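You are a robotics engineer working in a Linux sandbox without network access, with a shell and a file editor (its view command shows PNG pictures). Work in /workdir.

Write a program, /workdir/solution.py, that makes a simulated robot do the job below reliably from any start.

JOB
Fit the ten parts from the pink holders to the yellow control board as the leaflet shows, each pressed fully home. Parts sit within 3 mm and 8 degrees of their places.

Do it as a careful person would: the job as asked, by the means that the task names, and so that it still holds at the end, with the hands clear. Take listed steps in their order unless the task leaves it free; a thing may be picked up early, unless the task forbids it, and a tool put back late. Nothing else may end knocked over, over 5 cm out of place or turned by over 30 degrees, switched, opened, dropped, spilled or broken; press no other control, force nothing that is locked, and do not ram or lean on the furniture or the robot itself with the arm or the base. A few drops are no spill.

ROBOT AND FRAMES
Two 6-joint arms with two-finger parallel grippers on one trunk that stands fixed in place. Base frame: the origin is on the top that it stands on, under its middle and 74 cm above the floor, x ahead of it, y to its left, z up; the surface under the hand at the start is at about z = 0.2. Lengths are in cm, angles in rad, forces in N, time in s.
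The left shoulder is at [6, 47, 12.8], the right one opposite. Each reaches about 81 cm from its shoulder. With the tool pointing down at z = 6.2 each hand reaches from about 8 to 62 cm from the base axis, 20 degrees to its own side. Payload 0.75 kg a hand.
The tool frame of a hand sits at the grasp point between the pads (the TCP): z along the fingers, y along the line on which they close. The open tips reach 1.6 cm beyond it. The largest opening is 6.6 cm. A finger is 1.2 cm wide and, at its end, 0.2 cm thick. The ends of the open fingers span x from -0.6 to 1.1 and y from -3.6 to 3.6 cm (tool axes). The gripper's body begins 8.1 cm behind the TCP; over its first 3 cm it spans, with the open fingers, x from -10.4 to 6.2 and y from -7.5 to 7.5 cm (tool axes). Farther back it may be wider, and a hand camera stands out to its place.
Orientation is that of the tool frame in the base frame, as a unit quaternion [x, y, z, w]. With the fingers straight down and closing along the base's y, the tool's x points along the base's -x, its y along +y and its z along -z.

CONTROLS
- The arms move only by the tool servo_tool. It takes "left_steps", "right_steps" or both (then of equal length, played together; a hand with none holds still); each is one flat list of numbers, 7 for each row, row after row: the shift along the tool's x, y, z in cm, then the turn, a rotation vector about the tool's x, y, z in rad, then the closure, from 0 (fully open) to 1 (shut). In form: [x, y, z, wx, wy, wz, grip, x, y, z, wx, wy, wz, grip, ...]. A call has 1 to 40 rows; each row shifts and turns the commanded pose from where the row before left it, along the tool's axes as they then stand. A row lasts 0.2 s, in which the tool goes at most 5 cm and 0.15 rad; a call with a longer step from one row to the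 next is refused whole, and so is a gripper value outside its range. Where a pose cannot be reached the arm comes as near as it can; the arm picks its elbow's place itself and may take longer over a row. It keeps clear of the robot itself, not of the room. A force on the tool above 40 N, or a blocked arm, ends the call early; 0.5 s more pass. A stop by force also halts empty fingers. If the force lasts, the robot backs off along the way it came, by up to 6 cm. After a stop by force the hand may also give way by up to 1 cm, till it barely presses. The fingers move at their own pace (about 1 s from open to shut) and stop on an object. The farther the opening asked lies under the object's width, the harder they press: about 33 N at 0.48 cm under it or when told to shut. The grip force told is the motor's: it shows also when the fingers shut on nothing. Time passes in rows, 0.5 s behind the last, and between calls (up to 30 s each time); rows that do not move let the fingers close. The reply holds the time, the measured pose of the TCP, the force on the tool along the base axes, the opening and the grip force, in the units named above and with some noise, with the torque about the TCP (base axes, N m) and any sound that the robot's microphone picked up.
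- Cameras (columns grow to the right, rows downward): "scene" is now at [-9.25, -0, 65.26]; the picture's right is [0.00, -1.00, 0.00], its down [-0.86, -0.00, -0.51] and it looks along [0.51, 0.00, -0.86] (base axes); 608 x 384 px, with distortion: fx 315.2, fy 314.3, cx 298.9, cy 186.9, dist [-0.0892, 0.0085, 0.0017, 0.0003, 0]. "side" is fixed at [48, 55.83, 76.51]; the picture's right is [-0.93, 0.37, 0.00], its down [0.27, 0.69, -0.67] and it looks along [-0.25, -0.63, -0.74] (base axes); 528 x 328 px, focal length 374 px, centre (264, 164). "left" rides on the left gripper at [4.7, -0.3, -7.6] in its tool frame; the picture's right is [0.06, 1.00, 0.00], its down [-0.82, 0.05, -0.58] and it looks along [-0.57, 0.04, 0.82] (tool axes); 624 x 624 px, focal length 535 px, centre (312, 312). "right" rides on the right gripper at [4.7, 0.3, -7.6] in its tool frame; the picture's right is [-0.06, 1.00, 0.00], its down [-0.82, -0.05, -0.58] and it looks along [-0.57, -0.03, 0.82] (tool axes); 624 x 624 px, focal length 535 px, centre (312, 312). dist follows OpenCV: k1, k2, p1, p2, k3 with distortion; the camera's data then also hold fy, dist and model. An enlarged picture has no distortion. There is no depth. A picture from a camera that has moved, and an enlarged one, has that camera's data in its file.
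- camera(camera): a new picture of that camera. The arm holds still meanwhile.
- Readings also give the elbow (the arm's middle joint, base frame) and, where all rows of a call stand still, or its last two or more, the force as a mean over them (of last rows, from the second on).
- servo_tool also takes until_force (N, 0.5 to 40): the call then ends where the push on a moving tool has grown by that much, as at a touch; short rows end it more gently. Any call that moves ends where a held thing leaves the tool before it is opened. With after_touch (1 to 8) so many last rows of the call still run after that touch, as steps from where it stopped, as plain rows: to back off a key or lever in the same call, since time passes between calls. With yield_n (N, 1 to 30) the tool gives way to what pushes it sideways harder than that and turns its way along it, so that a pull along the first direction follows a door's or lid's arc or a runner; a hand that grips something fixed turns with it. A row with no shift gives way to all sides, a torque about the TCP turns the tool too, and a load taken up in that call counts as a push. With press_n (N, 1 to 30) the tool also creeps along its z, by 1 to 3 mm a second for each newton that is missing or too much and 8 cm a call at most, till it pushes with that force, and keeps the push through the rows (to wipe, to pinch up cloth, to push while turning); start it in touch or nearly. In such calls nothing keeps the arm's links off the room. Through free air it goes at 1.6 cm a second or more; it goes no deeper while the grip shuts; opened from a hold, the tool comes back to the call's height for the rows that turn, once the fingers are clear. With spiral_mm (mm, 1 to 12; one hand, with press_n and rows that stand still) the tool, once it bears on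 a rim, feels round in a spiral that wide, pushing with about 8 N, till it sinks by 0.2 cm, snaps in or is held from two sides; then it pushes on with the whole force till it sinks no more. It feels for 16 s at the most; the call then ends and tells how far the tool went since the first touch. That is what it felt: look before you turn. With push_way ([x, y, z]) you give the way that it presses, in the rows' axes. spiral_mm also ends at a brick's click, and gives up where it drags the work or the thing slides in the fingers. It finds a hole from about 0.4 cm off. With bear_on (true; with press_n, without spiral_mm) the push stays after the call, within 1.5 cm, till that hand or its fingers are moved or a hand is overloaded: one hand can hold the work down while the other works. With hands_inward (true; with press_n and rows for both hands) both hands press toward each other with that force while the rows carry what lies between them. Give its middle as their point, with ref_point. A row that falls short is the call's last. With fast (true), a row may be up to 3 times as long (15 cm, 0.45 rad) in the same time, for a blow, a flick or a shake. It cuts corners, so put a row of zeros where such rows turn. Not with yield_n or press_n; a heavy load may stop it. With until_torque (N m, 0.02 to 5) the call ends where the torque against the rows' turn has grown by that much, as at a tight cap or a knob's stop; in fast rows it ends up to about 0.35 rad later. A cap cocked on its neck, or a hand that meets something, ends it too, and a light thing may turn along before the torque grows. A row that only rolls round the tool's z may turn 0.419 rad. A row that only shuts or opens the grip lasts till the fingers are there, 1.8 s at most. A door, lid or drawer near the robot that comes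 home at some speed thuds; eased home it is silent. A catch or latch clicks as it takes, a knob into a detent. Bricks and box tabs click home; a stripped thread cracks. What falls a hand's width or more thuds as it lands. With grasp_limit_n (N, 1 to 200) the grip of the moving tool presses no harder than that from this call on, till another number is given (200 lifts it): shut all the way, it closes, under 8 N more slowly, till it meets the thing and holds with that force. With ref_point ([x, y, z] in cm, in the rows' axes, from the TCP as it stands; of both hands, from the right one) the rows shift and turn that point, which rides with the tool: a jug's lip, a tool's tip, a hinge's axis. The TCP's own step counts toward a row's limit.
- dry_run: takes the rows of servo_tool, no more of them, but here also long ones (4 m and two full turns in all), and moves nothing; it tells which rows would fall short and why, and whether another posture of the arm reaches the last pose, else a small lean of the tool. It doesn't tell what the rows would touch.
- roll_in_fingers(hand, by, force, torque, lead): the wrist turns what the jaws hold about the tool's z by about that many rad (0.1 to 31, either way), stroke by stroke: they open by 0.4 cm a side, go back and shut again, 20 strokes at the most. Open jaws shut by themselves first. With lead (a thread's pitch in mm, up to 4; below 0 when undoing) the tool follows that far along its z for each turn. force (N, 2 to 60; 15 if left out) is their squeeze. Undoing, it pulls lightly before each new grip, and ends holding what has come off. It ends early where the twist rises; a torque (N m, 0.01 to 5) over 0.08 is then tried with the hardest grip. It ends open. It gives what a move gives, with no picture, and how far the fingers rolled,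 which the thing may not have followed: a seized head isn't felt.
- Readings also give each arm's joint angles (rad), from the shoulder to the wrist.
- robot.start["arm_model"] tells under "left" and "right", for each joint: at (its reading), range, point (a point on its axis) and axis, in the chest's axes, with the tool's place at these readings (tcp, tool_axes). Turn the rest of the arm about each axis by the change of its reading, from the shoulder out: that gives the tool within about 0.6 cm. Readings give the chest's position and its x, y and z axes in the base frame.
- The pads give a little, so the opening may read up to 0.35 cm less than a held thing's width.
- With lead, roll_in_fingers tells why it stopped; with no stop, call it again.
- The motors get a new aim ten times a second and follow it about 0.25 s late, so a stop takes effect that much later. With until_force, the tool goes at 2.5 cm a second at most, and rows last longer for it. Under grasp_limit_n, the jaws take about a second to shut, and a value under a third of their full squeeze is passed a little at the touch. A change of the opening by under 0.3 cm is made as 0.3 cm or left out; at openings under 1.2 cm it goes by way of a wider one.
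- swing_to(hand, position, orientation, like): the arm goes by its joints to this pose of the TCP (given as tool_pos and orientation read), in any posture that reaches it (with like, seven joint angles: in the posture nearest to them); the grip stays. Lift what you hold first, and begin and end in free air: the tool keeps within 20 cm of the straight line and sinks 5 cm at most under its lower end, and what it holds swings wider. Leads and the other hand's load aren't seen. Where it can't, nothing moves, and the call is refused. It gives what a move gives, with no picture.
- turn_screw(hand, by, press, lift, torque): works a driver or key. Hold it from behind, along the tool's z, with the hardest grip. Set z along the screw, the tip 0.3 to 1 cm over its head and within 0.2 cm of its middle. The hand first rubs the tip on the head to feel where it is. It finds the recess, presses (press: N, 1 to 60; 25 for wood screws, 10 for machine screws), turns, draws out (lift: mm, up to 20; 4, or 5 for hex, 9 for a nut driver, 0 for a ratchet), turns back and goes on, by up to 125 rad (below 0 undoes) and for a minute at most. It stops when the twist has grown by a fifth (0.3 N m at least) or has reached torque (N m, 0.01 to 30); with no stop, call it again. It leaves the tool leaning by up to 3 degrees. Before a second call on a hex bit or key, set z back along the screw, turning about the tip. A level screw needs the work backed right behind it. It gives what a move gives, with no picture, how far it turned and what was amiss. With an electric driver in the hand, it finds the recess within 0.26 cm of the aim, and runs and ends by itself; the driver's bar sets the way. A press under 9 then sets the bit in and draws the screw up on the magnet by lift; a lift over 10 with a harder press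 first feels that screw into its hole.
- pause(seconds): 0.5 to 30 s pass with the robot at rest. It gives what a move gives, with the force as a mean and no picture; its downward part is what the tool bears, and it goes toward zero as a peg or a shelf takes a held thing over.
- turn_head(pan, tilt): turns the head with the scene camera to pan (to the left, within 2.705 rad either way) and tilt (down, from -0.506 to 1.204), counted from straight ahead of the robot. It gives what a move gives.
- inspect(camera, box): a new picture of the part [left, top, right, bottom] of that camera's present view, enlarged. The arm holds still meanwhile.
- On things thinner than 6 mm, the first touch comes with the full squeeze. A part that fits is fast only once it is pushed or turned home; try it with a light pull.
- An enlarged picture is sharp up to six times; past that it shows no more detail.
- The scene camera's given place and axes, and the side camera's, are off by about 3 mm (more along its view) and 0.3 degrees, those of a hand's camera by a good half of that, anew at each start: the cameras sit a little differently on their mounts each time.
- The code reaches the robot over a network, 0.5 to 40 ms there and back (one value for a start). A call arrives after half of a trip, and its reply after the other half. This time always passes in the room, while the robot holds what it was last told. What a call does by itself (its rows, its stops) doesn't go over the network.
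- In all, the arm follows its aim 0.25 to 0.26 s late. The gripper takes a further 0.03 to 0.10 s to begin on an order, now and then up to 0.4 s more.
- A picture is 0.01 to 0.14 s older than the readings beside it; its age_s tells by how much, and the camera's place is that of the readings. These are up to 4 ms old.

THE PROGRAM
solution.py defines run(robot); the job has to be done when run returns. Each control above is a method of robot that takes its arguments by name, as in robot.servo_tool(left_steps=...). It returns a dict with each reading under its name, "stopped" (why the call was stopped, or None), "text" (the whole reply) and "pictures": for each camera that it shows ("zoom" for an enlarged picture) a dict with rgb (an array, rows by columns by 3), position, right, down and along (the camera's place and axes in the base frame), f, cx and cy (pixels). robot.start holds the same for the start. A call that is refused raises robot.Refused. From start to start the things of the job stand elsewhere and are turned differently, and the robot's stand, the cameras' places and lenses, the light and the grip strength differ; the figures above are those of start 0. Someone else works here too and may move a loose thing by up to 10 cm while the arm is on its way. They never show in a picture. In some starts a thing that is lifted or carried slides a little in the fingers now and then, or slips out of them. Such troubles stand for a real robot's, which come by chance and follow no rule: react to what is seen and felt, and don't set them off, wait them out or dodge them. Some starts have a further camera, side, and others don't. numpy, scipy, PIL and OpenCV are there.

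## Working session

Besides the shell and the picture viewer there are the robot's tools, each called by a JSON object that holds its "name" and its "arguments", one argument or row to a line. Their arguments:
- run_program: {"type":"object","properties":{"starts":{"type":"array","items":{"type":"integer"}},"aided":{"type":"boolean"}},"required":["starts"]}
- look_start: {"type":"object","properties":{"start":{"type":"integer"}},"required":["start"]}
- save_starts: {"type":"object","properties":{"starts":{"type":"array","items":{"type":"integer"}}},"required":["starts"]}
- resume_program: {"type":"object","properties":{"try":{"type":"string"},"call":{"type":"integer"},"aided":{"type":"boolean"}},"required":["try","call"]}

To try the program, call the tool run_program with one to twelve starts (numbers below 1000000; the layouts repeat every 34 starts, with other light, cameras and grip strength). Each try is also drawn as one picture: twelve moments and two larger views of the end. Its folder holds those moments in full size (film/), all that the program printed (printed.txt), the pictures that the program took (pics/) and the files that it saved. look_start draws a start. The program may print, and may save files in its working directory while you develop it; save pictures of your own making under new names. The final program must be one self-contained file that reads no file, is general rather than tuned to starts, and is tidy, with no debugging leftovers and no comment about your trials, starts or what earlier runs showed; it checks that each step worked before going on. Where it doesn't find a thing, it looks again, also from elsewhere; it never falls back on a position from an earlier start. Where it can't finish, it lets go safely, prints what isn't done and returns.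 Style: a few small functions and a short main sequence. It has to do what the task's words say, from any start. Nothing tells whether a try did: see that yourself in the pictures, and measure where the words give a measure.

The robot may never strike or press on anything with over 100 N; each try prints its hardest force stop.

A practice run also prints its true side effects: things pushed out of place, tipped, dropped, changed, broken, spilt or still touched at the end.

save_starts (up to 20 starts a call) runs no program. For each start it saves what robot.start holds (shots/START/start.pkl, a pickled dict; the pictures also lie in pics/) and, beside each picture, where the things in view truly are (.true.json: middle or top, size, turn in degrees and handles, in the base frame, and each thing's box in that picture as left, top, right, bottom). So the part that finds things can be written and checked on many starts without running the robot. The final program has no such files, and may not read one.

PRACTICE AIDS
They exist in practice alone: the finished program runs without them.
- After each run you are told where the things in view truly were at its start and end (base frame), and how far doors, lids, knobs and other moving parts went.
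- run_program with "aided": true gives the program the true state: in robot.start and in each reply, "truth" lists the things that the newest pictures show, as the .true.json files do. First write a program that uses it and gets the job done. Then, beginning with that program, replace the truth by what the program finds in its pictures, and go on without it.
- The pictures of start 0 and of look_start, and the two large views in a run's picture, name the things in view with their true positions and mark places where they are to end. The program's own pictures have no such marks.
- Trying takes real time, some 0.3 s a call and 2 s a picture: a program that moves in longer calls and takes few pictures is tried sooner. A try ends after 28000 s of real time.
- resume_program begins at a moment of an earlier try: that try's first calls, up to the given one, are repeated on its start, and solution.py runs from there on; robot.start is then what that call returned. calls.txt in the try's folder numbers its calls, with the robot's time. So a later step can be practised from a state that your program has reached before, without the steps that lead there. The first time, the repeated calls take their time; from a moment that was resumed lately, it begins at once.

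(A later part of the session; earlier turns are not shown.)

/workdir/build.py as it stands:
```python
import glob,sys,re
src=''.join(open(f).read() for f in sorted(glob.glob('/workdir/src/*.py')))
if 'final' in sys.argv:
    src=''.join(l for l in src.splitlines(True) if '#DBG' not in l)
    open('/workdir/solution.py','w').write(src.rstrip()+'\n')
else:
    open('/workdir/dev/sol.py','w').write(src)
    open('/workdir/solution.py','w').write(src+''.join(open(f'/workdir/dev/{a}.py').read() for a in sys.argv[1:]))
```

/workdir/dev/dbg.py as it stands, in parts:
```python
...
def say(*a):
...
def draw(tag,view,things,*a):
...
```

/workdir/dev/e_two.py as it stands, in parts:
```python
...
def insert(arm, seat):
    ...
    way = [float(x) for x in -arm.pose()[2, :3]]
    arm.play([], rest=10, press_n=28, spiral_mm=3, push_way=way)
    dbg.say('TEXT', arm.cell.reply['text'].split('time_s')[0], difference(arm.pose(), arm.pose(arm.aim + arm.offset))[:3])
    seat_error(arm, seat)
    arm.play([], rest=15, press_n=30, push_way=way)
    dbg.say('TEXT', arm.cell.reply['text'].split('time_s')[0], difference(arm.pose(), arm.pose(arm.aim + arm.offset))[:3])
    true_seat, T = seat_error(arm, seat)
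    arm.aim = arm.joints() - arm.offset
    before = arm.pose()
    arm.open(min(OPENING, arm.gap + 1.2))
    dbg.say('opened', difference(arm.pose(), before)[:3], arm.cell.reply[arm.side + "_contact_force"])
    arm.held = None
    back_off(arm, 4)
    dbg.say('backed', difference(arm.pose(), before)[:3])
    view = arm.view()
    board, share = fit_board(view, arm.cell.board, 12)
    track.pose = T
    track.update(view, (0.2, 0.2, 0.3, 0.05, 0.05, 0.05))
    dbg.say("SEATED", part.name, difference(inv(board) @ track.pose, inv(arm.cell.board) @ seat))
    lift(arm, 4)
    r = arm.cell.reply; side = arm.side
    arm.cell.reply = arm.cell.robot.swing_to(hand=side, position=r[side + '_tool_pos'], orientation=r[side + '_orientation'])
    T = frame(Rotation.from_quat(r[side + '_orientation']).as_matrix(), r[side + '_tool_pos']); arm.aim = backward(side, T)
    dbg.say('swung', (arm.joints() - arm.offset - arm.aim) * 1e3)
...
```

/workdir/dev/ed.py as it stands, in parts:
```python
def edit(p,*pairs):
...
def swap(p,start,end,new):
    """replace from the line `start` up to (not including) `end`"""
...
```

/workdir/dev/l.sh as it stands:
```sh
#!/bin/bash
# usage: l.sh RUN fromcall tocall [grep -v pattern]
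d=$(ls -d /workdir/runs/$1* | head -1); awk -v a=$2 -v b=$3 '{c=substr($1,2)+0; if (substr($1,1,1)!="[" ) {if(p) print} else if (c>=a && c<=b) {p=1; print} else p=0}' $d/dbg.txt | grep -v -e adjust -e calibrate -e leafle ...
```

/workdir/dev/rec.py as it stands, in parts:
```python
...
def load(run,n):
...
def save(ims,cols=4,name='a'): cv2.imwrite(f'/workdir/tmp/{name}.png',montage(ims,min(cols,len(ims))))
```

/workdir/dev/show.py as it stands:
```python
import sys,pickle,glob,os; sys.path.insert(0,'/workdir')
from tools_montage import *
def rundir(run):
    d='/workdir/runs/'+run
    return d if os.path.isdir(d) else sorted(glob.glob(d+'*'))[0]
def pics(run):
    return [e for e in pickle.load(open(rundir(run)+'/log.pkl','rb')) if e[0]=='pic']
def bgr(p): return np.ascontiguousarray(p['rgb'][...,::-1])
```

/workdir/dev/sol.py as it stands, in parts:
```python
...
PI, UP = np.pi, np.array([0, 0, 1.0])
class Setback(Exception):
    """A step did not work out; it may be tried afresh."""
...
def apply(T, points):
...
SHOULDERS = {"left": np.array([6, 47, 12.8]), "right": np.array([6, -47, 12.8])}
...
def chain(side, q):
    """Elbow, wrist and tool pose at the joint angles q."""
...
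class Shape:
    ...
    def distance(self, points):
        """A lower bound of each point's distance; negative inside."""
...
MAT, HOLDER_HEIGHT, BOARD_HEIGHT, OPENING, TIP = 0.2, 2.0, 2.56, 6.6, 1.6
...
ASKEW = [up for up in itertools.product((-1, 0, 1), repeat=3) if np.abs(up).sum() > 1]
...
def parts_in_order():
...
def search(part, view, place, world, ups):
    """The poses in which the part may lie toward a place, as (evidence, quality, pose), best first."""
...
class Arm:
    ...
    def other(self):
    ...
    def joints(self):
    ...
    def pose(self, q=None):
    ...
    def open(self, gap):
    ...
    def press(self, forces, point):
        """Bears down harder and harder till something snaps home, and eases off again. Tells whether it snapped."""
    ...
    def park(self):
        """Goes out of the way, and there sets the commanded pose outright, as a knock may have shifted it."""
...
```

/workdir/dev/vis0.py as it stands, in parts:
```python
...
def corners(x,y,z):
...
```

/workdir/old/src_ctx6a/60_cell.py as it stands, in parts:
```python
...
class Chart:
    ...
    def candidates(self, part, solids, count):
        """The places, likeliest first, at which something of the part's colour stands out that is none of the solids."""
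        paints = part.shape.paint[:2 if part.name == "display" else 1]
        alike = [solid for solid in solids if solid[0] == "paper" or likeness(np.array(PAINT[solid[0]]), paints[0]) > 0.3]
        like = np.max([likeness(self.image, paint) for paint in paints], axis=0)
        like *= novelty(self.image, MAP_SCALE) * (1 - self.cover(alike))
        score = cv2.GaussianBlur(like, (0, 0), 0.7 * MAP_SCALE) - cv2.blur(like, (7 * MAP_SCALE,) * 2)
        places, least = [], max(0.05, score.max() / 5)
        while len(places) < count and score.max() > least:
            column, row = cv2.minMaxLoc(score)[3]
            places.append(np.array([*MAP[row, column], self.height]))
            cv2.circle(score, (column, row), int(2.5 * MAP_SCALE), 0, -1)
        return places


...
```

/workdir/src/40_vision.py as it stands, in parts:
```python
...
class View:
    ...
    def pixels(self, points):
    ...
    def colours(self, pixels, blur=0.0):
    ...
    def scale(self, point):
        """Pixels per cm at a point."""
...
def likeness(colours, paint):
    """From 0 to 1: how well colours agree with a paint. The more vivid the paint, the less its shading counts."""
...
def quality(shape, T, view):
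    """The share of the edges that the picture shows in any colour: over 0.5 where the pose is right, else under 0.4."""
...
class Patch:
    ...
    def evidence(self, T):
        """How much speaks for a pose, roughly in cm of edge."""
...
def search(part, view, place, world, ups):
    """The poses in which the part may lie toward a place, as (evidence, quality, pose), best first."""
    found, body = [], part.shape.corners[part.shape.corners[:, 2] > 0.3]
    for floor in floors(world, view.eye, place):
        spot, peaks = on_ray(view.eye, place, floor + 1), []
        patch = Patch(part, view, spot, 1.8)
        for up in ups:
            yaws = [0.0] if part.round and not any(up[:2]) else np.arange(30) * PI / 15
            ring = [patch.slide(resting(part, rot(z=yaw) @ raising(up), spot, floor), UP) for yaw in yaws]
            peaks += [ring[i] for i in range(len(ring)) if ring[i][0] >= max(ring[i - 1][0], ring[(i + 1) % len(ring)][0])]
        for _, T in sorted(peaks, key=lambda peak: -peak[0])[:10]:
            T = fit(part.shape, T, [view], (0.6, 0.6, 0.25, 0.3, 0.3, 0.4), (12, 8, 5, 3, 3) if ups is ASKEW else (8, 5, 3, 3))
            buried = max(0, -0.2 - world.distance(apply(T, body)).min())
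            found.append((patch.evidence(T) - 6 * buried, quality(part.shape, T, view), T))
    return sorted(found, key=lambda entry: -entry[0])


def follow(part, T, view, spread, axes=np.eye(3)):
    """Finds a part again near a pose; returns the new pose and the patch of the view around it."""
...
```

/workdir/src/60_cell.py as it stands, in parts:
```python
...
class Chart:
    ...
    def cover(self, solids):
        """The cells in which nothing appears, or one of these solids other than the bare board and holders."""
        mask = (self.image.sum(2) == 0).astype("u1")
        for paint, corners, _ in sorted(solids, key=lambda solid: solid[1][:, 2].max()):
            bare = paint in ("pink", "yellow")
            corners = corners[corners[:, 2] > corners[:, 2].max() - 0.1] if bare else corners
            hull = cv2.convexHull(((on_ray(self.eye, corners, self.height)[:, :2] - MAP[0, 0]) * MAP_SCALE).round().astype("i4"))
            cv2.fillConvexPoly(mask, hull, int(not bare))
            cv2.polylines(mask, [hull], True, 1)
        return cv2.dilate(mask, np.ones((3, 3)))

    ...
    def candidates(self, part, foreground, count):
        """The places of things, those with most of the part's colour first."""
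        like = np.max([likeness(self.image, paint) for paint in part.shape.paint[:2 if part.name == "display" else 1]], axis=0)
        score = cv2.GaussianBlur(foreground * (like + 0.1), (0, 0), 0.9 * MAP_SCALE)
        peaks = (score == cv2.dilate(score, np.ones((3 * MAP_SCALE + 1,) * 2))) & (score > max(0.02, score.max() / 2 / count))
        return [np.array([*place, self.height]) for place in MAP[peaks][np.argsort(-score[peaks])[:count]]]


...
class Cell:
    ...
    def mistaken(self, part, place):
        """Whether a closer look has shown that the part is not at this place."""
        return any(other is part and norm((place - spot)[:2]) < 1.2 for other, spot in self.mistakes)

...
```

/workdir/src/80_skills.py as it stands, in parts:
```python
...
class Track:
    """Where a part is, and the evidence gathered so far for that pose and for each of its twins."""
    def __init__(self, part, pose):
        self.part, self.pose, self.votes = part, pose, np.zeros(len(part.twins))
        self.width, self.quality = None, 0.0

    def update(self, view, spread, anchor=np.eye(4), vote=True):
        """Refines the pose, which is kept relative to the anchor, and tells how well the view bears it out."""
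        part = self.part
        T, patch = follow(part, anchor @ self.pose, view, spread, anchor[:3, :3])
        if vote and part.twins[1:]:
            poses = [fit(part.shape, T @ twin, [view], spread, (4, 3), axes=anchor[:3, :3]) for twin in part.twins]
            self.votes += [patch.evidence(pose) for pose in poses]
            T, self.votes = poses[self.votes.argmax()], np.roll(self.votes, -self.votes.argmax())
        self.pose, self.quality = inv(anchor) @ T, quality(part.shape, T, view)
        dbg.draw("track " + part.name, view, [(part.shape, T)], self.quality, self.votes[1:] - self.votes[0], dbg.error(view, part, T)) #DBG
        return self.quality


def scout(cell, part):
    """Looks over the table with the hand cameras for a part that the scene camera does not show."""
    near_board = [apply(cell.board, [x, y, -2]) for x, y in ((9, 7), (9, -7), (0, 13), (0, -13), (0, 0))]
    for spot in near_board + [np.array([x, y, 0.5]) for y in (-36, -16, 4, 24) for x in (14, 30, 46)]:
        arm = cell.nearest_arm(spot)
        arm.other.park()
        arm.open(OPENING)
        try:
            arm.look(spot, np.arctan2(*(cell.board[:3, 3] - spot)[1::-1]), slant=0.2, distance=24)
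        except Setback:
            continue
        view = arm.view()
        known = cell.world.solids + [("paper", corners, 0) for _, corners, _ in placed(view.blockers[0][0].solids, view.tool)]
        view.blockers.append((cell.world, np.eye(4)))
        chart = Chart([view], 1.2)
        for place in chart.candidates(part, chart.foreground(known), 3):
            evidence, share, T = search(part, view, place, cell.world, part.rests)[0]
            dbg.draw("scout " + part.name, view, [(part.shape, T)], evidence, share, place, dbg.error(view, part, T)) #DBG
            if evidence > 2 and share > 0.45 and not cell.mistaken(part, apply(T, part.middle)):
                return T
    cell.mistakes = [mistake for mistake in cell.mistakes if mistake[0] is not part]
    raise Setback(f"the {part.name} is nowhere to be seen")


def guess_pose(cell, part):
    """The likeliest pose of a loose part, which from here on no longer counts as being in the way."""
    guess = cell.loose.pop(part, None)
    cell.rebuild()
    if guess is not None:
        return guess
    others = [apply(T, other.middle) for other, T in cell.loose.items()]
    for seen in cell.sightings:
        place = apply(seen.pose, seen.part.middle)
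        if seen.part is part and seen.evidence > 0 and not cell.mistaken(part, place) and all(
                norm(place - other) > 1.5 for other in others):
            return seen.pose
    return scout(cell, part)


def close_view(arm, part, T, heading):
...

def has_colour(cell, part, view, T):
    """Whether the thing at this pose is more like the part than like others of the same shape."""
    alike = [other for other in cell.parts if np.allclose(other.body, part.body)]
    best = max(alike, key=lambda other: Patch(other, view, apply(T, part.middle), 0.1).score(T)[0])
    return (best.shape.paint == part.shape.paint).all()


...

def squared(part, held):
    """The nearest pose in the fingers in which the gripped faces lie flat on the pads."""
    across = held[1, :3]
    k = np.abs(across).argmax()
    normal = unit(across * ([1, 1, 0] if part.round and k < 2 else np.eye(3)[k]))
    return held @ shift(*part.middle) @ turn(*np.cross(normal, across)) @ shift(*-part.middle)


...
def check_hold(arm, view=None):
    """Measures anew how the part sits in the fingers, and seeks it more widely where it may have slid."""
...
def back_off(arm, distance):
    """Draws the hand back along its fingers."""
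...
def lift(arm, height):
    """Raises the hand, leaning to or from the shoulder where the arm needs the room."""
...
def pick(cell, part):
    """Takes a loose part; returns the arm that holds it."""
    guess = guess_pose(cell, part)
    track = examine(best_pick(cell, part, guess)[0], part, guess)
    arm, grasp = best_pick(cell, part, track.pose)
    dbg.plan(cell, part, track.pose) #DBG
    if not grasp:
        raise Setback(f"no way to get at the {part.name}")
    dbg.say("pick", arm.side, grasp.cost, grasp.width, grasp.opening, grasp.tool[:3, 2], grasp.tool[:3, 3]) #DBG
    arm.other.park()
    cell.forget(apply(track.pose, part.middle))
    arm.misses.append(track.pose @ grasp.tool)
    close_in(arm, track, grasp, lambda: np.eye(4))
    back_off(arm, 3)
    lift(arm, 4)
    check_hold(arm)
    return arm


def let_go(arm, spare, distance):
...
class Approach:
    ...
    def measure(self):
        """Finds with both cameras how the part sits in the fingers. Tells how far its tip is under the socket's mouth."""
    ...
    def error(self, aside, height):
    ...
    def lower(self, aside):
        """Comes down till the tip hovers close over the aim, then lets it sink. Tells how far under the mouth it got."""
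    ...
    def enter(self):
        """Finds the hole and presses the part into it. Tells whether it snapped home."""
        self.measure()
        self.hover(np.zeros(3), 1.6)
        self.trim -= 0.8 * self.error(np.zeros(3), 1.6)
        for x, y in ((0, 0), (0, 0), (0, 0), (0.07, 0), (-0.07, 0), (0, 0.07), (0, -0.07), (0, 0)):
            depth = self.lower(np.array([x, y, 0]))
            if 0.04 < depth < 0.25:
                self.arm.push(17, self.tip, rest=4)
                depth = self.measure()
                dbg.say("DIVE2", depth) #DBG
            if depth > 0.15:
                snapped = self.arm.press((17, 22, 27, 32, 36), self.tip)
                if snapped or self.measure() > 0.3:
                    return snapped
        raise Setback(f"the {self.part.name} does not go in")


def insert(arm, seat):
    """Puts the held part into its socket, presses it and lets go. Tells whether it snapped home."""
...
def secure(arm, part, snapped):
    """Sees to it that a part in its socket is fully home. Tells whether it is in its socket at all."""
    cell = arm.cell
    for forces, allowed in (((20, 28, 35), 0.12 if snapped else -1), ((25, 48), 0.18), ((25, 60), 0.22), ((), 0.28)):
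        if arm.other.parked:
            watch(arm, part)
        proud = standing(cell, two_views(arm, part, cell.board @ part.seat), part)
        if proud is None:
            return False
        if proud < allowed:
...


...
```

```bash
cd /workdir && W=150 dev/l.sh 033_start56 300 330 stock; echo; W=150 dev/l.sh 033_start57 372 445 stock | grep -v "CK\|STAND"; echo;  W=150 dev/l.sh 033_start57 915 960 stock | grep -v "CK\|STAND\|track"; awk '$1>=310 && $1<=315 {printf "%s %s F %s %s %s  dq", $1,$2,$15,$16,$17; for(i=3;i<9;i++) printf " %.0f", ($(i+6)-$i)*1000; print ""}' runs/033_start56/joints.txt;  awk '($1>=1079 && $1<=1085) || ($1>=1104 && $1<=1109) {printf "%s %s F %s %s %s  dq", $1,$2,$15,$16,$17; for(i=3;i<9;i++) printf " %.0f", ($(i+6)-$i)*1000; printf " q"; for(i=9;i<15;i++) printf " %.2f", $i; print ""}' runs/033_start51/joints.txt
```

```text
300 #94 examine orange fuse 0.82 [23.01 1.57 -0.65 -1.81 -1.84] true [40.5, 0.5, 0.6] err [0.02 0.02 -0.05] yaw -0 tilt 88/88
302 #95 track orange fuse 0.85 [] true [40.5, 0.5, 0.6] err [0.06 -0.18 0.02] yaw 0 tilt 83/88
302 #96 track orange fuse 0.80 [] true [40.5, 0.5, 0.6] err [0.05 -0.04 -0.14] yaw -1 tilt 86/88
302 #97 track orange fuse 0.85 [] true [40.5, 0.5, 0.6] err [0.06 -0.17 -0. ] yaw 0 tilt 84/88
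302 plans [('left', 3.2), ('right', 5.8)]
302 pick left 3.20 2.90 4.30 [-0.96 0. 0.28] [1.38 0. 0.92]
307 #98 track orange fuse 0.81 [] true [40.5, 0.5, 0.6] err [0.02 -0.05 -0.06] yaw -0 tilt 86/88
310 #99 track orange fuse 0.83 [] true [40.5, 0.5, 0.6] err [0.04 -0.05 -0.06] yaw -0 tilt 89/88
314 SETBACK the left arm met something
324 CK part2_324 call 319
324 plans [('left', 3.4), ('right', 5.6)]
327 #101 examine orange fuse 0.87 [23.1 10.5 6.25 2.93 2.88] true [40.5, 0.5, 0.6] err [-0.02 -0.02 -0.1 ] yaw -0 tilt 88/88
329 #102 track orange fuse 0.84 [] true [40.5, 0.5, 0.6] err [0.08 -0.12 0.01] yaw -0 tilt 86/88
329 #103 track orange fuse 0.86 [] true [40.5, 0.5, 0.6] err [-0.02 -0.03 -0.1 ] yaw -0 tilt 88/88
329 #104 track orange fuse 0.84 [] true [40.5, 0.5, 0.6] err [0.08 -0.12 -0.01] yaw -0 tilt 86/88
329 plans [('left', 3.5), ('right', 5.7)]
329 pick left 3.50 2.90 4.30 [-0.95 0. 0.33] [1.33 0. 0.35]

375 plans [('left', 5.1), ('right', 1.5)]
378 #119 examine relay K1 0.54 [5.99 4.01 3.65 3.49 2.97] true [36.3, -3.2, 1.6] err [0.61 -0.44 -0.16] yaw 178 tilt 86/70
380 #120 track relay K1 0.40 [-1.64 -2.27 -2.76] true [36.3, -3.2, 1.6] err [0.57 -0.42 -0.2 ] yaw 180 tilt 84/70
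380 #121 track relay K1 0.59 [-1.33 -0.7 -4.31] true [36.3, -3.2, 1.6] err [0.55 -0.34 -0.27] yaw 175 tilt 82/70
380 #122 track relay K1 0.44 [-1.33 -0.7 -4.31] true [36.3, -3.2, 1.6] err [0.51 -0.46 -0.23] yaw -180 tilt 82/70
394 plans []
397 #131 examine relay K1 0.00 [0.1 -0.27 -0.32 -0.35 -0.35] true [36.3, -3.2, 1.6] err [-10.46 -1.03 0.4 ] yaw -91 tilt 0/70
408 plans []
411 #134 examine relay K1 0.00 [0.42 0.35 0.26 0.19 -0.13] true [36.3, -3.2, 1.6] err [-11.13 2.8 0.47] yaw 101 tilt 45/70
421 plans [('left', 12.7), ('right', 9.4)]
424 #136 examine relay K1 0.87 [1.63 1.55 0.75 0.47 0.35] true [36.3, -3.2, 1.6] err [-11.22 -7.19 0.76] yaw 15 tilt 139/70
426 #137 track relay K1 0.24 [-0.24 -0.27 -0.27] true [36.3, -3.2, 1.6] err [-9.6 -8.37 -0.21] yaw 13 tilt 94/70
426 #138 track relay K1 0.39 [-1.5 -1.54 -1.62] true [36.3, -3.2, 1.6] err [-9.84 -8.56 0.06] yaw 13 tilt 93/70
426 #139 track relay K1 0.23 [-1.5 -1.54 -1.62] true [36.3, -3.2, 1.6] err [-9.69 -8.34 -0.01] yaw 13 tilt 94/70
439 #141 scout relay K1 7.67 0.58 [37. -3.67 1.2 ] true [36.3, -3.2, 1.6] err [0.87 -0.38 -0.08] yaw -88 tilt 86/70
439 plans [('left', 6.2), ('right', 2.8)]
442 #142 examine relay K1 0.57 [8.38 7.12 6.61 4.79 4.41] true [36.3, -3.2, 1.6] err [0.63 -0.43 -0.23] yaw -3 tilt 85/70
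444 #143 track relay K1 0.48 [-2.53 -0.08 -1.31] true [36.3, -3.2, 1.6] err [0.53 -0.26 -0.25] yaw -5 tilt 80/70
444 #144 track relay K1 0.79 [-8.89 -4.8 -3.14] true [36.3, -3.2, 1.6] err [0.49 -0.36 -0.24] yaw -5 tilt 75/70
444 #145 track relay K1 0.79 [-8.89 -4.8 -3.14] true [36.3, -3.2, 1.6] err [0.45 -0.33 -0.16] yaw -1 tilt 72/70
444 plans [('left', 10.0), ('right', 3.9)]
444 pick right 3.89 2.60 4.00 [0. 0.99 -0.11] [0. -1.06 1.62]

918 plans [('left', 6.0), ('right', 10.6)]
921 #283 examine grey plug 0.77 [18.94 12.3 6.18 5.67 4.86] true [28.2, 6.9, 0.9] err [0.21 -0.21 0.07] yaw -1 tilt 85/90
923 plans [('left', 5.8), ('right', 8.6)]
923 pick left 5.76 2.50 3.90 [-1. -0.02 0. ] [1.45 0.27 0.45]
930 grasp [-0.11 -0.02 -0.03 0. -0. -0. ]
931 gap 1.57 2.50
942 plans [('left', 6.1), ('right', 9.8)]
945 #290 examine grey plug 0.79 [13.88 10.38 9.53 7.95 7.55] true [27.7, 7.0, 0.9] err [0.33 -0.29 0.07] yaw 0 tilt 89/90
947 plans [('left', 6.2), ('right', 8.0)]
947 pick left 6.16 2.50 3.90 [-1. 0.01 0. ] [1.12 -0.27 0.45]
957 grasp [-0. 0.03 -0.13 -0. 0. -0. ]
958 gap 2.41 2.50
311 1 F -8.6 11.0 2.6  dq 12 8 16 -3 1 12
312 1 F -6.5 9.6 5.3  dq 15 9 2 -1 8 9
313 1 F 4.6 -1.6 2.6  dq 16 28 -3 8 13 5
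314 1 F 4.0 -4.4 -0.8  dq 4 29 -9 6 10 -5
315 1 F 2.7 -3.1 -0.2  dq 4 30 -10 6 11 -5
1079 1 F 2.8 -3.0 2.0  dq -11 10 14 -2 -11 -6 q -0.50 -0.32 1.95 -0.11 1.51 -0.52
1080 1 F 0.3 -1.7 -1.9  dq -3 10 14 -2 -1 -0 q -0.50 -0.32 1.95 -0.11 1.52 -0.52
1081 0 F -1.1 -1.0 0.0  dq 2 7 8 -0 -1 -1 q 0.46 -0.10 1.79 -0.03 1.49 0.49
1082 0 F -6.9 -6.6 0.7  dq -3 12 19 -3 -1 -7 q 0.78 0.84 1.06 0.28 1.01 2.30
1083 0 F -5.5 -4.6 -1.1  dq -5 21 14 -2 3 -6 q 0.78 0.84 1.06 0.29 1.02 2.30
1084 0 F -1.2 -2.0 -1.0  dq -6 27 17 1 1 -7 q 0.78 0.84 1.06 0.29 1.01 2.30
1085 0 F -1.2 -2.0 -3.5  dq -6 34 9 -0 11 -5 q 0.78 0.84 1.04 0.28 1.02 2.30
1104 1 F -0.2 1.5 1.0  dq -4 13 9 -1 3 9 q -0.93 0.86 0.93 0.13 0.91 2.68
1105 1 F 3.7 -3.9 1.2  dq -5 30 -111 9 89 -59 q -0.63 1.13 0.46 -0.70 1.51 -1.67
1106 1 F 1.6 -1.8 0.6  dq -2 30 2 6 3 0 q -0.63 1.13 0.57 -0.70 1.42 -1.61
1107 1 F 3.6 -3.4 -1.3  dq -4 38 5 9 2 -1 q -0.63 1.13 0.57 -0.70 1.42 -1.61
1108 1 F 12.6 -9.8 -1.1  dq -3 43 3 2 3 -3 q -0.63 1.13 0.57 -0.71 1.42 -1.61
1109 1 F 11.9 -10.7 -0.7  dq -3 45 -0 2 2 0 q -0.63 1.13 0.58 -0.71 1.42 -1.61
```

```bash
cd /workdir/dev && cat > t_sag.py <<'E'
import numpy as np,glob,sys
from sol import *
np.set_printoptions(suppress=True,precision=1,linewidth=200)
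rows=[]
for d in sorted(glob.glob('/workdir/runs/033*')):
    J=np.loadtxt(d+'/joints.txt')
    for side in (0,1):
        K=J[J[:,1]==side]; aim,q,F=K[:,2:8],K[:,8:14],K[:,14:17]
        for i in range(1,len(K)):
            if norm(F[i])>16: continue
            name=['right','left'][side]; e,w,T=chain(name,q[i]); S=SHOULDERS[name]; u=np.array([np.cos(q[i,0]),np.sin(q[i,0]),0])
            rows.append([int(d[-2:]),side,(e-S)@u,(w-S)@u,(T[:3,3]-S)@u,*(q[i]-aim[i])*1e3,*(q[i]-q[i-1])*1e3])
R=np.array(rows); np.save('/workdir/tmp/sag.npy',R)
tau=(R[:,2]*.25+R[:,3]*.75)
for j in (0,1,2):
  print('joint',j)
  for lo,hi in ((0,20),(20,30),(30,38),(38,44),(44,48),(48,56)):
    m=(tau>=lo)&(tau<hi); out=[]
    for sel in (R[:,11+j]<-60,(R[:,11+j]<-2)&(R[:,11+j]>-60),(R[:,11+j]>2)&(R[:,11+j]<60),R[:,11+j]>60):
        x=R[m&sel,5+j]; out.append(f'{len(x):4d} {np.percentile(x,[10,50,90]) if len(x) else ""}')
    print(lo,hi,' | '.join(out))
E
python3 t_sag.py
```

```text
joint 0
0 20  213 [0.1 5.1 9. ] |  133 [-0.8  2.4  6.6] |  206 [-7.2 -2.2  2.1] |  244 [-10.6  -4.7   1. ]
20 30  115 [-1.   4.9  8.8] |  162 [1.  4.3 7.8] |  146 [-7.3 -4.3 -1.3] |  127 [-36.6  -4.9  -0.1]
30 38  137 [0.7 4.4 7.2] |  212 [2.  4.9 7.4] |  193 [-7.1 -4.3 -1.1] |  175 [-6.6 -3.6 -0.8]
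38 44  165 [0.2 3.9 7. ] |  232 [1.2 4.5 6.8] |  229 [-6.9 -4.4 -1. ] |  128 [-6.3 -3.5  0.7]
44 48  101 [-1.2  3.4  6. ] |   94 [1.8 4.1 6.8] |  140 [-6.8 -4.5 -2.5] |   52 [-6.6 -4.2 -0.7]
48 56   26 [1.8 4.3 6.1] |   28 [-16.2   3.8   7.1] |   40 [-6.8 -4.7 -2.2] |   22 [-6.5 -3.7 -0.9]
joint 1
0 20  455 [ 7.1 12.6 17.8] |  326 [ 5.4  9.2 14.5] |   21 [-1.3  1.6  5.8] |   24 [-2.7  0.6  6. ]
20 30  104 [15.7 22.4 27.2] |   77 [17.5 22.5 26.6] |  233 [1.6 5.2 8.1] |  250 [-0.3  4.4  7.9]
30 38  200 [ 5.5 26.5 30.8] |  283 [20.9 27.7 31.8] |  493 [-3.3  6.3  9.8] |  195 [2.2 5.6 9.5]
38 44   61 [ 9.  31.  35.7] |  450 [26.  31.7 35.7] |  598 [-5.6  7.6 11.6] |  228 [ 3.2  7.8 11.3]
44 48   21 [ 7.3 36.5 39.9] |  192 [25.3 34.7 40. ] |  248 [-14.4   9.3  17.8] |  153 [ 3.4  8.7 14. ]
48 56    5 [24.1 42.2 45. ] |   38 [22.7 36.7 46.8] |   64 [ 6.  13.2 33.2] |   51 [ 3.5 11.2 17.5]
joint 2
0 20   25 [14.3 18.8 21.6] |   66 [ 8.9 13.7 18. ] |  389 [1.2 6.2 9.3] |  411 [-2.2  2.3  6.9]
20 30   99 [11.7 16.7 22.7] |  252 [11.4 16.  21.4] |  187 [-2.3  1.3  6. ] |  108 [-8.8 -0.4  4.3]
30 38  226 [ 5.  16.5 23.2] |  340 [10.1 16.1 21.6] |  464 [-3.4  1.9  8. ] |  140 [-4.6  2.3 14.2]
38 44  347 [ 7.9 17.4 25.3] |  513 [ 8.4 16.3 22.7] |  740 [-4.5  2.1  8.3] |   88 [-5.1  1.   9.9]
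44 48  257 [ 6.1 18.6 28. ] |  258 [ 5.3 14.8 22.8] |  368 [-4.6  3.6 11.2] |   40 [-3.8  2.4  9.5]
48 56   76 [ 1.1 15.4 31.4] |   49 [ 5.  12.9 21.8] |   64 [-8.4  3.1 13.6] |   10 [-4.4  2.   9.5]
```

```bash
cd /workdir && W=150 dev/l.sh 033_start48 95 125 "stock\|track" | grep -v "CK\|STAND"; echo;  W=150 dev/l.sh 033_start48 605 670 "stock" | grep -v "CK\|STAND"; echo; W=150 dev/l.sh 033_start48 740 880 "stock\|track" | grep -v "CK\|STAND\|grasp\|gap" | head -40;  python3 dev/ov.py 033_start57 119-122 141-145
```

```text
102 plans [('left', 4.2)]
105 #43 examine green fuse 0.85 [20.88 7.64 -0.7 -0.77 -2.17] true [42.1, 20.0, 0.6] err [0.14 -0.03 -0.11] yaw 1 tilt 90/88
107 plans [('left', 4.2)]
107 pick left 4.18 2.90 4.30 [-0.98 0. 0.18] [1.4 0. 1.07]
116 grasp [0.01 0.02 -0.01 0. 0. -0. ]
117 gap 2.77 2.90
120 held [1.31 0.05 1.13] 2.77
121 PUT DOWN green fuse [11.39 -4.29 1.96] [-0.13 -0.07 -0.99] [1. -0. -0.01]

615 plans [('left', 4.1), ('right', 2.0)]
618 #196 examine green plug 0.81 [20.11 14.31 7.55 7.25 6.5 ] true [15.2, 3.3, 0.7] err [0.2 -0.03 -0.1 ] yaw 1 tilt 86/90
620 #197 track green plug 0.79 [-10.77] true [15.2, 3.3, 0.7] err [0.17 0.14 -0.11] yaw 0 tilt 89/90
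620 #198 track green plug 0.81 [-17.25] true [15.2, 3.3, 0.7] err [0.19 0.02 -0.18] yaw 1 tilt 85/90
620 #199 track green plug 0.80 [-17.25] true [15.2, 3.3, 0.7] err [0.17 0.12 -0.13] yaw 0 tilt 89/90
620 plans [('left', 3.7), ('right', 2.1)]
620 pick right 2.11 3.00 4.40 [-1. 0. -0.02] [1. 0. 1.12]
625 #200 track green plug 0.12 [-16.89] true [10.5, 11.7, 0.7] err [5.13 -8.72 -0.29] yaw -1 tilt 89/90
638 plans [('left', 4.1), ('right', 2.6)]
641 #205 examine green plug 0.82 [19.78 11.79 5.81 3.69 2.97] true [10.5, 11.7, 0.7] err [0.39 0.03 -0.03] yaw 1 tilt 89/90
643 #206 track green plug 0.72 [-4.51] true [10.5, 11.7, 0.7] err [0.25 0.2 -0.05] yaw 1 tilt 89/90
643 #207 track green plug 0.80 [-11.33] true [10.5, 11.7, 0.7] err [0.35 0.07 -0.11] yaw -0 tilt 86/90
643 #208 track green plug 0.72 [-11.33] true [10.5, 11.7, 0.7] err [0.25 0.2 -0.06] yaw 1 tilt 89/90
643 plans [('left', 3.7), ('right', 2.8)]
643 pick right 2.82 3.00 4.40 [-0.93 0. 0.37] [1.21 0. 0.64]
650 #209 track green plug 0.86 [-19.57] true [10.5, 11.7, 0.7] err [0.31 0.02 -0.18] yaw 1 tilt 87/90
652 #210 track green plug 0.86 [-27.83] true [10.5, 11.7, 0.7] err [0.32 -0. -0.19] yaw 1 tilt 88/90
654 grasp [0.07 -0.06 -0.09 -0. 0. 0. ]
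655 gap 2.94 3.00
658 #211 track green plug 0.83 [-36.27] true [11.0, 10.8, 6.7] err [0.25 0.05 -0.22] yaw 0 tilt 91/91
658 held [0.86 -0.02 0.88] 2.94
659 PUT DOWN green plug [12.05 -0.02 2.07] [-0.43 -0. -0.9 ] [1. 0. 0.02]

751 plans [('left', 9.9), ('right', 6.9)]
754 #237 examine grey plug 0.61 [11.61 5.5 5.16 4.48 4.14] true [36.7, 7.6, 1.4] err [0.17 -0.15 0.04] yaw 1 tilt 176/180
756 plans [('left', 9.8), ('right', 6.4)]
756 pick right 6.42 1.40 2.80 [0. -0.58 0.81] [0. 0.99 -0.11]
768 held [0.7 -0.08 0.64] 1.28
769 PUT DOWN grey plug [12.12 -0.36 2.52] [-0.34 0.59 -0.73] [-0. 0.99 -0.16]
782 plans [('left', 8.7), ('right', 8.7)]
785 #245 examine grey plug 0.74 [11.09 8.45 6.59 6.34 6.29] true [11.9, -0.3, 1.1] err [0.31 0.08 0.15] yaw -167 tilt 91/90
787 plans [('left', 8.7), ('right', 8.7)]
787 pick left 8.67 1.40 2.80 [0. -1. 0.02] [0. 0.73 1.09]
802 held [0.99 0.04 0.71] 1.28
803 PUT DOWN grey plug [11.96 -0.54 2.05] [-0. -0. -1.] [0. 1. -0.01]
817 plans [('left', 8.6), ('right', 8.6)]
820 #253 examine grey plug 0.67 [15.57 8.38 7.28 6.97 5.02] true [12.0, 0.2, 1.1] err [0.07 -0.28 0.24] yaw 51 tilt 89/90
822 plans [('left', 8.6), ('right', 8.6)]
822 pick left 8.65 1.40 2.80 [0. -1. 0.] [0. 0.73 1.1 ]
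834 held [0.97 0.05 0.73] 1.28
835 PUT DOWN grey plug [11.95 -0.52 2.06] [-0. -0. -1.] [0. 1. 0.]
848 plans [('left', 9.2), ('right', 8.7)]
851 #261 examine grey plug 0.79 [18.95 8.11 7.7 7.65 3.61] true [12.0, 0.2, 1.1] err [0.29 -0.12 0.08] yaw 18 tilt 89/90
853 plans [('left', 5.8), ('right', 8.7)]
853 pick left 5.83 1.40 2.80 [0. -0.94 0.33] [0. 0.85 0.38]
867 held [0.52 0.05 0.52] 1.28
867 meeting 2.72 2.25 [0. 0. -1.] [0.25 0. 2.4 ] [15. 0. 9.]
869 held [0.52 0.04 0.53] 1.28
```

View /workdir/tmp/a.png

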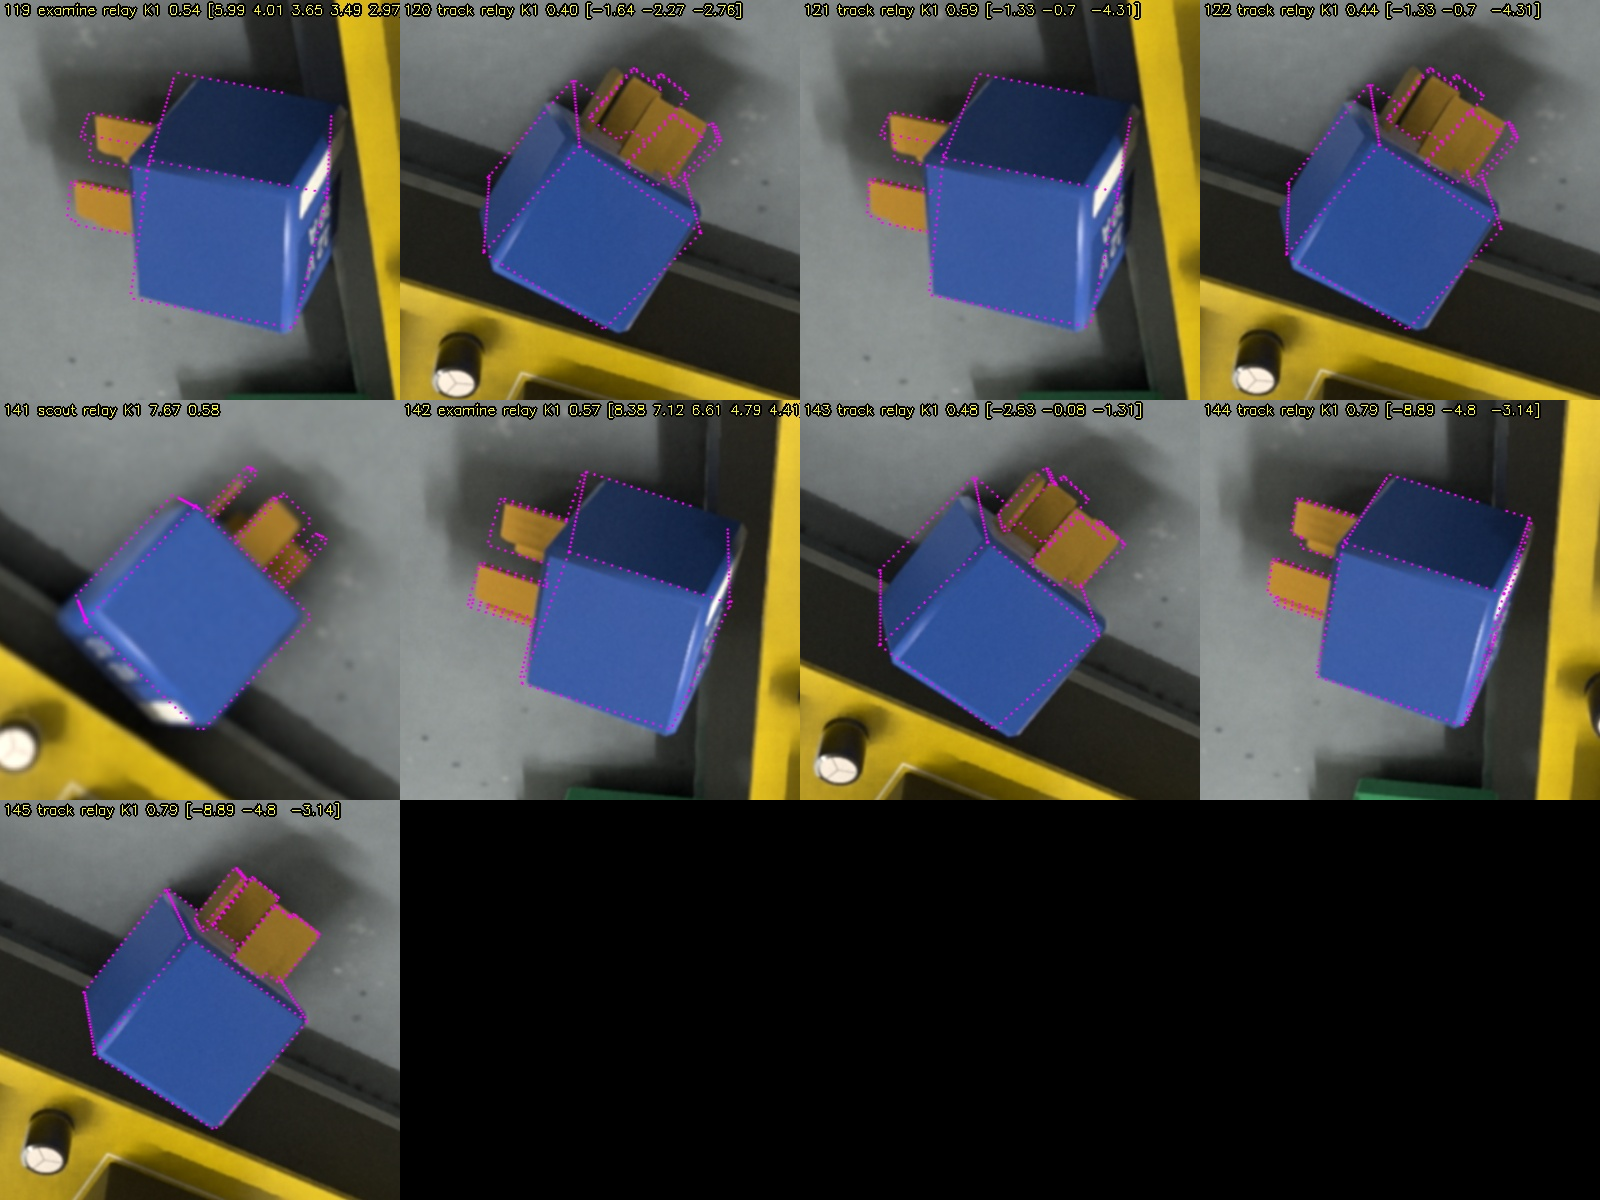

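```bash
cd /workdir && W=150 dev/l.sh 033_start48 965 1160 "stock\|track" | grep -v "CK\|STAND\|grasp\|gap\|two\|seat\|MEAS\|push\|REPLY\|DIVE" | head -40; echo; W=150 dev/l.sh 033_start50 800 905 "stock\|track" | grep  "knob\|pick\|meet" | head -30; python3 - <<'E'
import re,glob,numpy as np,collections
D=collections.defaultdict(list)
for d in glob.glob('runs/033*/dbg.txt'):
    for l in open(d):
        m=re.search(r'push (\d+) \[(.*?)\].*(True|False)$',l.strip())
        if m and m[3]=='False': D[int(m[1])].append(float(m[2].split(',')[2]))
for k in sorted(D): print(k,len(D[k]),np.percentile(D[k],[5,50,95]).round(1))
E
```

```text
970 held [-0.4 -0.03 1.06] 4.47
970 meeting 4.20 2.20 [0. 0. -1.] [0. 0.25 2.4 ] [15. 0. 9.]
972 held [-0.41 -0.04 1.1 ] 4.47
985 held [0.39 0.05 2.5 ] 2.08
989 held [0.37 0.06 2.52] 2.08
991 PUT DOWN display [11.87 0.35 3.54] [0. -0. -1.] [0. -0.01 1. ]
1006 plans [('left', 1.4), ('right', 0.5)]
1009 #301 examine display 0.75 [15.3 13.68 5.72 5.16 5.14] true [12.0, 0.2, 1.1] err [0.43 0.06 0.03] yaw 5 tilt 3/0
1011 plans [('left', 1.1), ('right', 0.3)]
1011 pick right 0.32 4.60 6.00 [0.02 0. -1. ] [0.23 0. 1.7 ]
1025 held [0.05 -0.03 1.55] 4.47
1027 held [0.04 -0.03 1.56] 4.47
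1071 plans [('left', 4.7), ('right', 8.2)]
1074 #320 examine knob 0.86 [11.93 7.92 5.62 5.04 4.72] true [15.0, -10.4, 1.0] err [0.32 0.04 0.07] yaw -1 tilt 90/90
1076 plans [('left', 5.3), ('right', 8.1)]
1076 pick left 5.26 2.01 2.70 [-0.85 -0.49 0.19] [1.42 0.82 0.75]
1090 held [1.03 0.06 1.53] 1.83
1091 PUT DOWN knob [11.98 0.06 2.92] [-0.13 -0.08 -0.99] [0.86 0.5 -0.04]
1105 plans [('left', 3.5), ('right', 8.5)]
1108 #329 examine knob 0.87 [12.09 8.37 5.18 4.67 4.25] true [12.0, 0.3, 1.0] err [0.21 0.06 -0.03] yaw -0 tilt 90/90
1110 plans [('left', 3.5), ('right', 6.3)]
1110 pick left 3.46 2.01 3.40 [-0.97 0. 0.26] [1.25 -0. 0.21]
1122 held [-0.49 0.03 1.13] 1.87
1123 PUT DOWN knob [12.36 0.56 2.43] [-0.15 -0.26 -0.96] [1. -0. 0.04]
1137 plans [('left', 4.3), ('right', 8.3)]
1140 #338 examine knob 0.84 [12.75 9.31 7.25 6.82 5.93] true [11.9, -0.1, 1.0] err [0.2 0. -0.02] yaw 1 tilt 90/90
1142 plans [('left', 3.6), ('right', 8.3)]
1142 pick left 3.59 2.01 3.40 [-0.98 0. 0.2 ] [1.4 -0. 0.78]
1155 held [1. 0.05 1.21] 1.83
1155 meeting 2.25 2.01 [0. 0. -1.] [0. -0.25 2.15] [15. 0. 9.]
1157 held [1.01 0.05 1.2 ] 1.83

808 #260 examine knob 0.93 [9.21 8.17 5.25 4.19 3.98] true [24.8, -40.2, 1.0] err [0.61 0.25 0.1 ] yaw 2 tilt 88/87
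810 pick right 8.13 2.01 3.40 [-1. 0. -0.07] [0.71 -0. 0.6 ]
821 SETBACK the knob has to be taken anew from the table
822 PUT DOWN knob [12.14 0.09 2.01] [-0. -0. -1.] [1. 0. 0.07]
839 #269 examine knob 0.84 [8.55 6.02 4.59 3.58 3.06] true [11.5, -0.4, 1.0] err [0.46 0.14 0.22] yaw -178 tilt 91/87
841 pick left 3.48 2.01 3.40 [-0.94 0. 0.35] [1.33 -0. 0.56]
857 SETBACK the knob has to be taken anew from the table
858 PUT DOWN knob [12.22 0.02 2.52] [-0.3 0. -0.96] [1. -0. -0.07]
874 #277 examine knob 0.84 [9.89 9.31 6.56 5.14 4. ] true [11.7, 0.1, 1.0] err [0.47 0.06 0.17] yaw -179 tilt 90/90
876 pick left 3.57 2.01 3.40 [-0.98 0. 0.19] [1.4 -0. 0.78]
891 meeting 2.15 2.01 [0. 0. -1.] [0. -0.25 2.15] [15. 0. 9.]
17 110 [11.  15.8 18.8]
20 12 [16.1 18.5 20.6]
22 79 [16.9 20.6 23.6]
27 37 [20.  24.8 29.8]
28 5 [26.  26.9 29.4]
32 18 [21.  30.6 34.4]
35 5 [31.4 34.  34.4]
36 15 [20.3 33.2 37.9]
```

```bash
cd /workdir && cat > tmp/e1.py <<'E'
import sys; sys.path.insert(0,'dev'); from ed import *
edit('src/40_vision.py',
("""    found, body = [], part.shape.corners[part.shape.corners[:, 2] > 0.3]
""","""    found, body = [], np.vstack([part.shape.corners[part.shape.corners[:, 2] > 0.3], part.body * UP / 2])
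"""),
("""(0.6, 0.6, 0.25, 0.3, 0.3, 0.4), (12, 8, 5, 3, 3) if ups is ASKEW else (8, 5, 3, 3))
            buried = max(0, -0.2 - world.distance(apply(T, body)).min())
            found.append((patch.evidence(T) - 6 * buried, quality(part.shape, T, view), T))
    return sorted(found, key=lambda entry: -entry[0])
""","""(0.6, 0.6, 0.25, 0.3, 0.3, 0.4), (12,) * (view.scale(spot) > 35) + (8, 5, 3, 3))
            unlikely = 6 * max(0, -0.2 - world.distance(apply(T, body)).min()) + 1.5 * (floor == BOARD_HEIGHT)
            found.append((patch.evidence(T) - unlikely, quality(part.shape, T, view), T))
    return sorted(found, key=lambda entry: -entry[0])


def search_closely(part, view, place, world):
    \"\"\"Like search, but where no resting pose is convincing it also tries those of a part that leans on something.\"\"\"
    found = search(part, view, place, world, part.rests)
    for attempt in range(3):
        if found[0][1] < 0.68:
            leaning = [[0.4 * np.cos(angle), 0.4 * np.sin(angle), 1] @ found[0][2][:3, :3] for angle in np.arange(8) * PI / 4]
            found += search(part, view, place, world, ASKEW if attempt == 1 else leaning)
            found.sort(key=lambda entry: -entry[0])
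    return found
"""))
swap('src/80_skills.py','def has_colour','def squared','''def has_colour(cell, part, views, T):
    """Whether the thing at this pose has the part's hue rather than that of another part of the same shape."""
    def hue(colour):
        return np.arctan2(colour @ [0, 0.866, -0.866], colour @ [1, -0.5, -0.5])
    inner = apply(T, (np.array(list(itertools.product((-0.3, 0, 0.3), repeat=3))) + UP / 2) * part.body)
    seen = np.median([hue(view.colours(view.pixels(inner)[None])[0]) for view in views])
    alike = [other.shape.paint[0] for other in cell.parts if np.allclose(other.body, part.body)]
    dbg.say("hue", part.name, np.degrees(seen)) #DBG
    return (max(alike, key=lambda paint: np.cos(hue(paint) - seen)) == part.shape.paint[0]).all()


def examine(arm, part, guess):
    """Looks at a loose part from two sides and tells how it lies."""
    cell, place, spread = arm.cell, apply(guess, part.middle), (0.3, 0.3, 0.3, 0.08, 0.08, 0.08)
    arm.other.park()
    arm.open(OPENING)
    along = place - SHOULDERS[arm.side] if abs(guess[2, 2]) > 0.9 else guess[:3, 2]
    first = close_view(arm, part, guess, np.arctan2(along[1], along[0]) + 0.5 + 1.1 * cell.setbacks)
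    found = search_closely(part, first, place, cell.world)
    dbg.draw("examine " + part.name, first, [(part.shape, found[0][2])], found[0][1], np.array([f[0] for f in found[:5]]), dbg.error(first, part, found[0][2])) #DBG
    if found[0][0] > 2:
        second = close_view(arm, part, found[0][2], np.arctan2(first.pose[1, 2], first.pose[0, 2]) + 2.2)
        again = [(evidence, *follow(part, T, second, spread)) for evidence, _, T in found[:6]]
        track, results = Track(part, max(again, key=lambda entry: entry[0] + entry[2].evidence(entry[1]))[1]), []
        for view, vote in ((second, True), (first, True), (second, False)):
            results.append((track.update(view, spread, vote=vote), track.evidence))
        shares, evidences = zip(*results[1:])
        dbg.say("verdict", np.array(shares), np.array(evidences)) #DBG
        if min(shares) > 0.48 and min(evidences) > 1.5 and sum(evidences) > 8 and has_colour(cell, part, (first, second), track.pose):
            return track
    cell.mistakes += [(part, place)] * (1 if found[0][0] > 5 else 2)
    raise Setback(f"the {part.name} is not where it seemed to be")


''')
edit('src/80_skills.py',
("self.width, self.quality = None, 0.0","self.width, self.quality, self.evidence = None, 0.0, 0.0"),
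("self.pose, self.quality = inv(anchor) @ T, quality(part.shape, T, view)","self.pose, self.quality, self.evidence = inv(anchor) @ T, quality(part.shape, T, view), patch.evidence(T)"),
("if evidence > 2 and share > 0.45 and not","if evidence > 3.5 and share > 0.4 and not"),
("seen.evidence > 0 and not","seen.evidence > 1.5 and not"),
("""    back_off(arm, 3)
    lift(arm, 4)
    check_hold(arm)
""","""    before = arm.pose()
    back_off(arm, 3)
    if norm((arm.pose() - before)[:3, 3]) < 1:
        let_go(arm, 1.0, 4)
        raise Setback(f"the {part.name} does not come free")
    lift(arm, 4)
    check_hold(arm)
"""),
("""        for x, y in ((0, 0), (0, 0), (0, 0), (0.07, 0), (-0.07, 0), (0, 0.07), (0, -0.07), (0, 0)):
            depth = self.lower(np.array([x, y, 0]))
            if 0.04 < depth < 0.25:""","""        for attempt, (x, y) in enumerate(((0, 0), (0, 0), (0, 0), (0.07, 0), (-0.07, 0), (0, 0.07), (0, -0.07), (0, 0))):
            depth = self.lower(np.array([x, y, 0]))
            if 0.03 < depth < 0.25:"""),
("""            if depth > 0.15:
                snapped = self.arm.press((17, 22, 27, 32, 36), self.tip)
                if snapped or self.measure() > 0.3:""","""            if depth > (0.07 if attempt else 0.1):
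                snapped = self.arm.press((17, 22, 26, 30, 34), self.tip)
                if snapped or self.measure() > (0.2 if attempt else 0.3):"""),
("((20, 28, 35), 0.12","((20, 27, 33), 0.12"),
)
edit('src/60_cell.py',
("""        \"\"\"The cells in which nothing appears, or one of these solids other than the bare board and holders.\"\"\"""",
 """        \"\"\"The cells in which nothing appears, or one of these solids other than the bare board, its plate and the holders.\"\"\""""),
("""bare = paint in ("pink", "yellow")""","""bare = paint in ("pink", "yellow", "plate")"""),
("""        like = np.max([likeness(self.image, paint) for paint in part.shape.paint[:2 if part.name == "display" else 1]], axis=0)
""","""        paints = part.shape.paint[:2 if part.name == "display" else 1]
        like = np.max([likeness(self.image, np.minimum(paint + glare, 255)) for paint in paints
                       for glare in (0, 75 * (np.ptp(paint) > 90))], axis=0)
"""),
("""        \"\"\"Whether a closer look has shown that the part is not at this place.\"\"\"
        return any(other is part and norm((place - spot)[:2]) < 1.2 for other, spot in self.mistakes)""",
"""        \"\"\"Whether closer looks have left no hope that the part is at this place.\"\"\"
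        return sum(other is part and norm((place - spot)[:2]) < 1.2 for other, spot in self.mistakes) > 1"""))
E
python3 tmp/e1.py && python3 build.py && cd dev && cat > t_search.py <<'E'
from rec import *
import glob,re,sys,time
dbg.say=lambda *a:None
by={p.name:p for p in parts_in_order()}
for d in sorted(glob.glob('/workdir/runs/'+sys.argv[1]+'*')):
    out=[]
    for l in open(d+'/dbg.txt',errors='ignore'):
        m=re.search(r'#(\d+) examine (.*?) (\d\.\d\d)',l)
        if not m or float(m[3])>float(sys.argv[2]): continue
        n=int(m[1]); part=by[m[2]]; v,r=load(d.split('/')[-1],n); T=r['T'][0]; t0=time.time()
        f=search_closely(part,v,apply(T,part.middle),v.blockers[-1][0])
        e=dbg.error(v,part,f[0][2]); print(d[-2:],n,part.name,m[3],l.split('[')[2].split()[0],'->',f'{f[0][1]:.2f} {f[0][0]:.1f}',e[e.find('err'):],f'{time.time()-t0:.0f}s',flush=True)
E
python3 t_search.py 033 0.68 | grep -v "err \[ *-\?[1-9][0-9]*\.\| 0.00 .* 0.00 "; python3 t_survey.py 46 47 48 49 50 51 52 53 54 55 56 57
```

```text
Traceback (most recent call last):
  File "/workdir/tmp/e1.py", line 26, in <module>
    swap('src/80_skills.py','def has_colour','def squared','''def has_colour(cell, part, views, T):
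    ~~~~^^^^^^^^^^^^^^^^^^^^^^^^^^^^^^^^^^^^^^^^^^^^^^^^^^^^^^^^^^^^^^^^^^^^^^^^^^^^^^^^^^^^^^^^^^^
  File "/workdir/dev/ed.py", line 10, in swap
    p='/workdir/src/'+p; s=open(p).read()
                           ~~~~^^^
FileNotFoundError: [Errno 2] No such file or directory: '/workdir/src/src/80_skills.py'
python3.13: can't open file '/workdir/t_search.py': [Errno 2] No such file or directory
python3.13: can't open file '/workdir/t_survey.py': [Errno 2] No such file or directory
```

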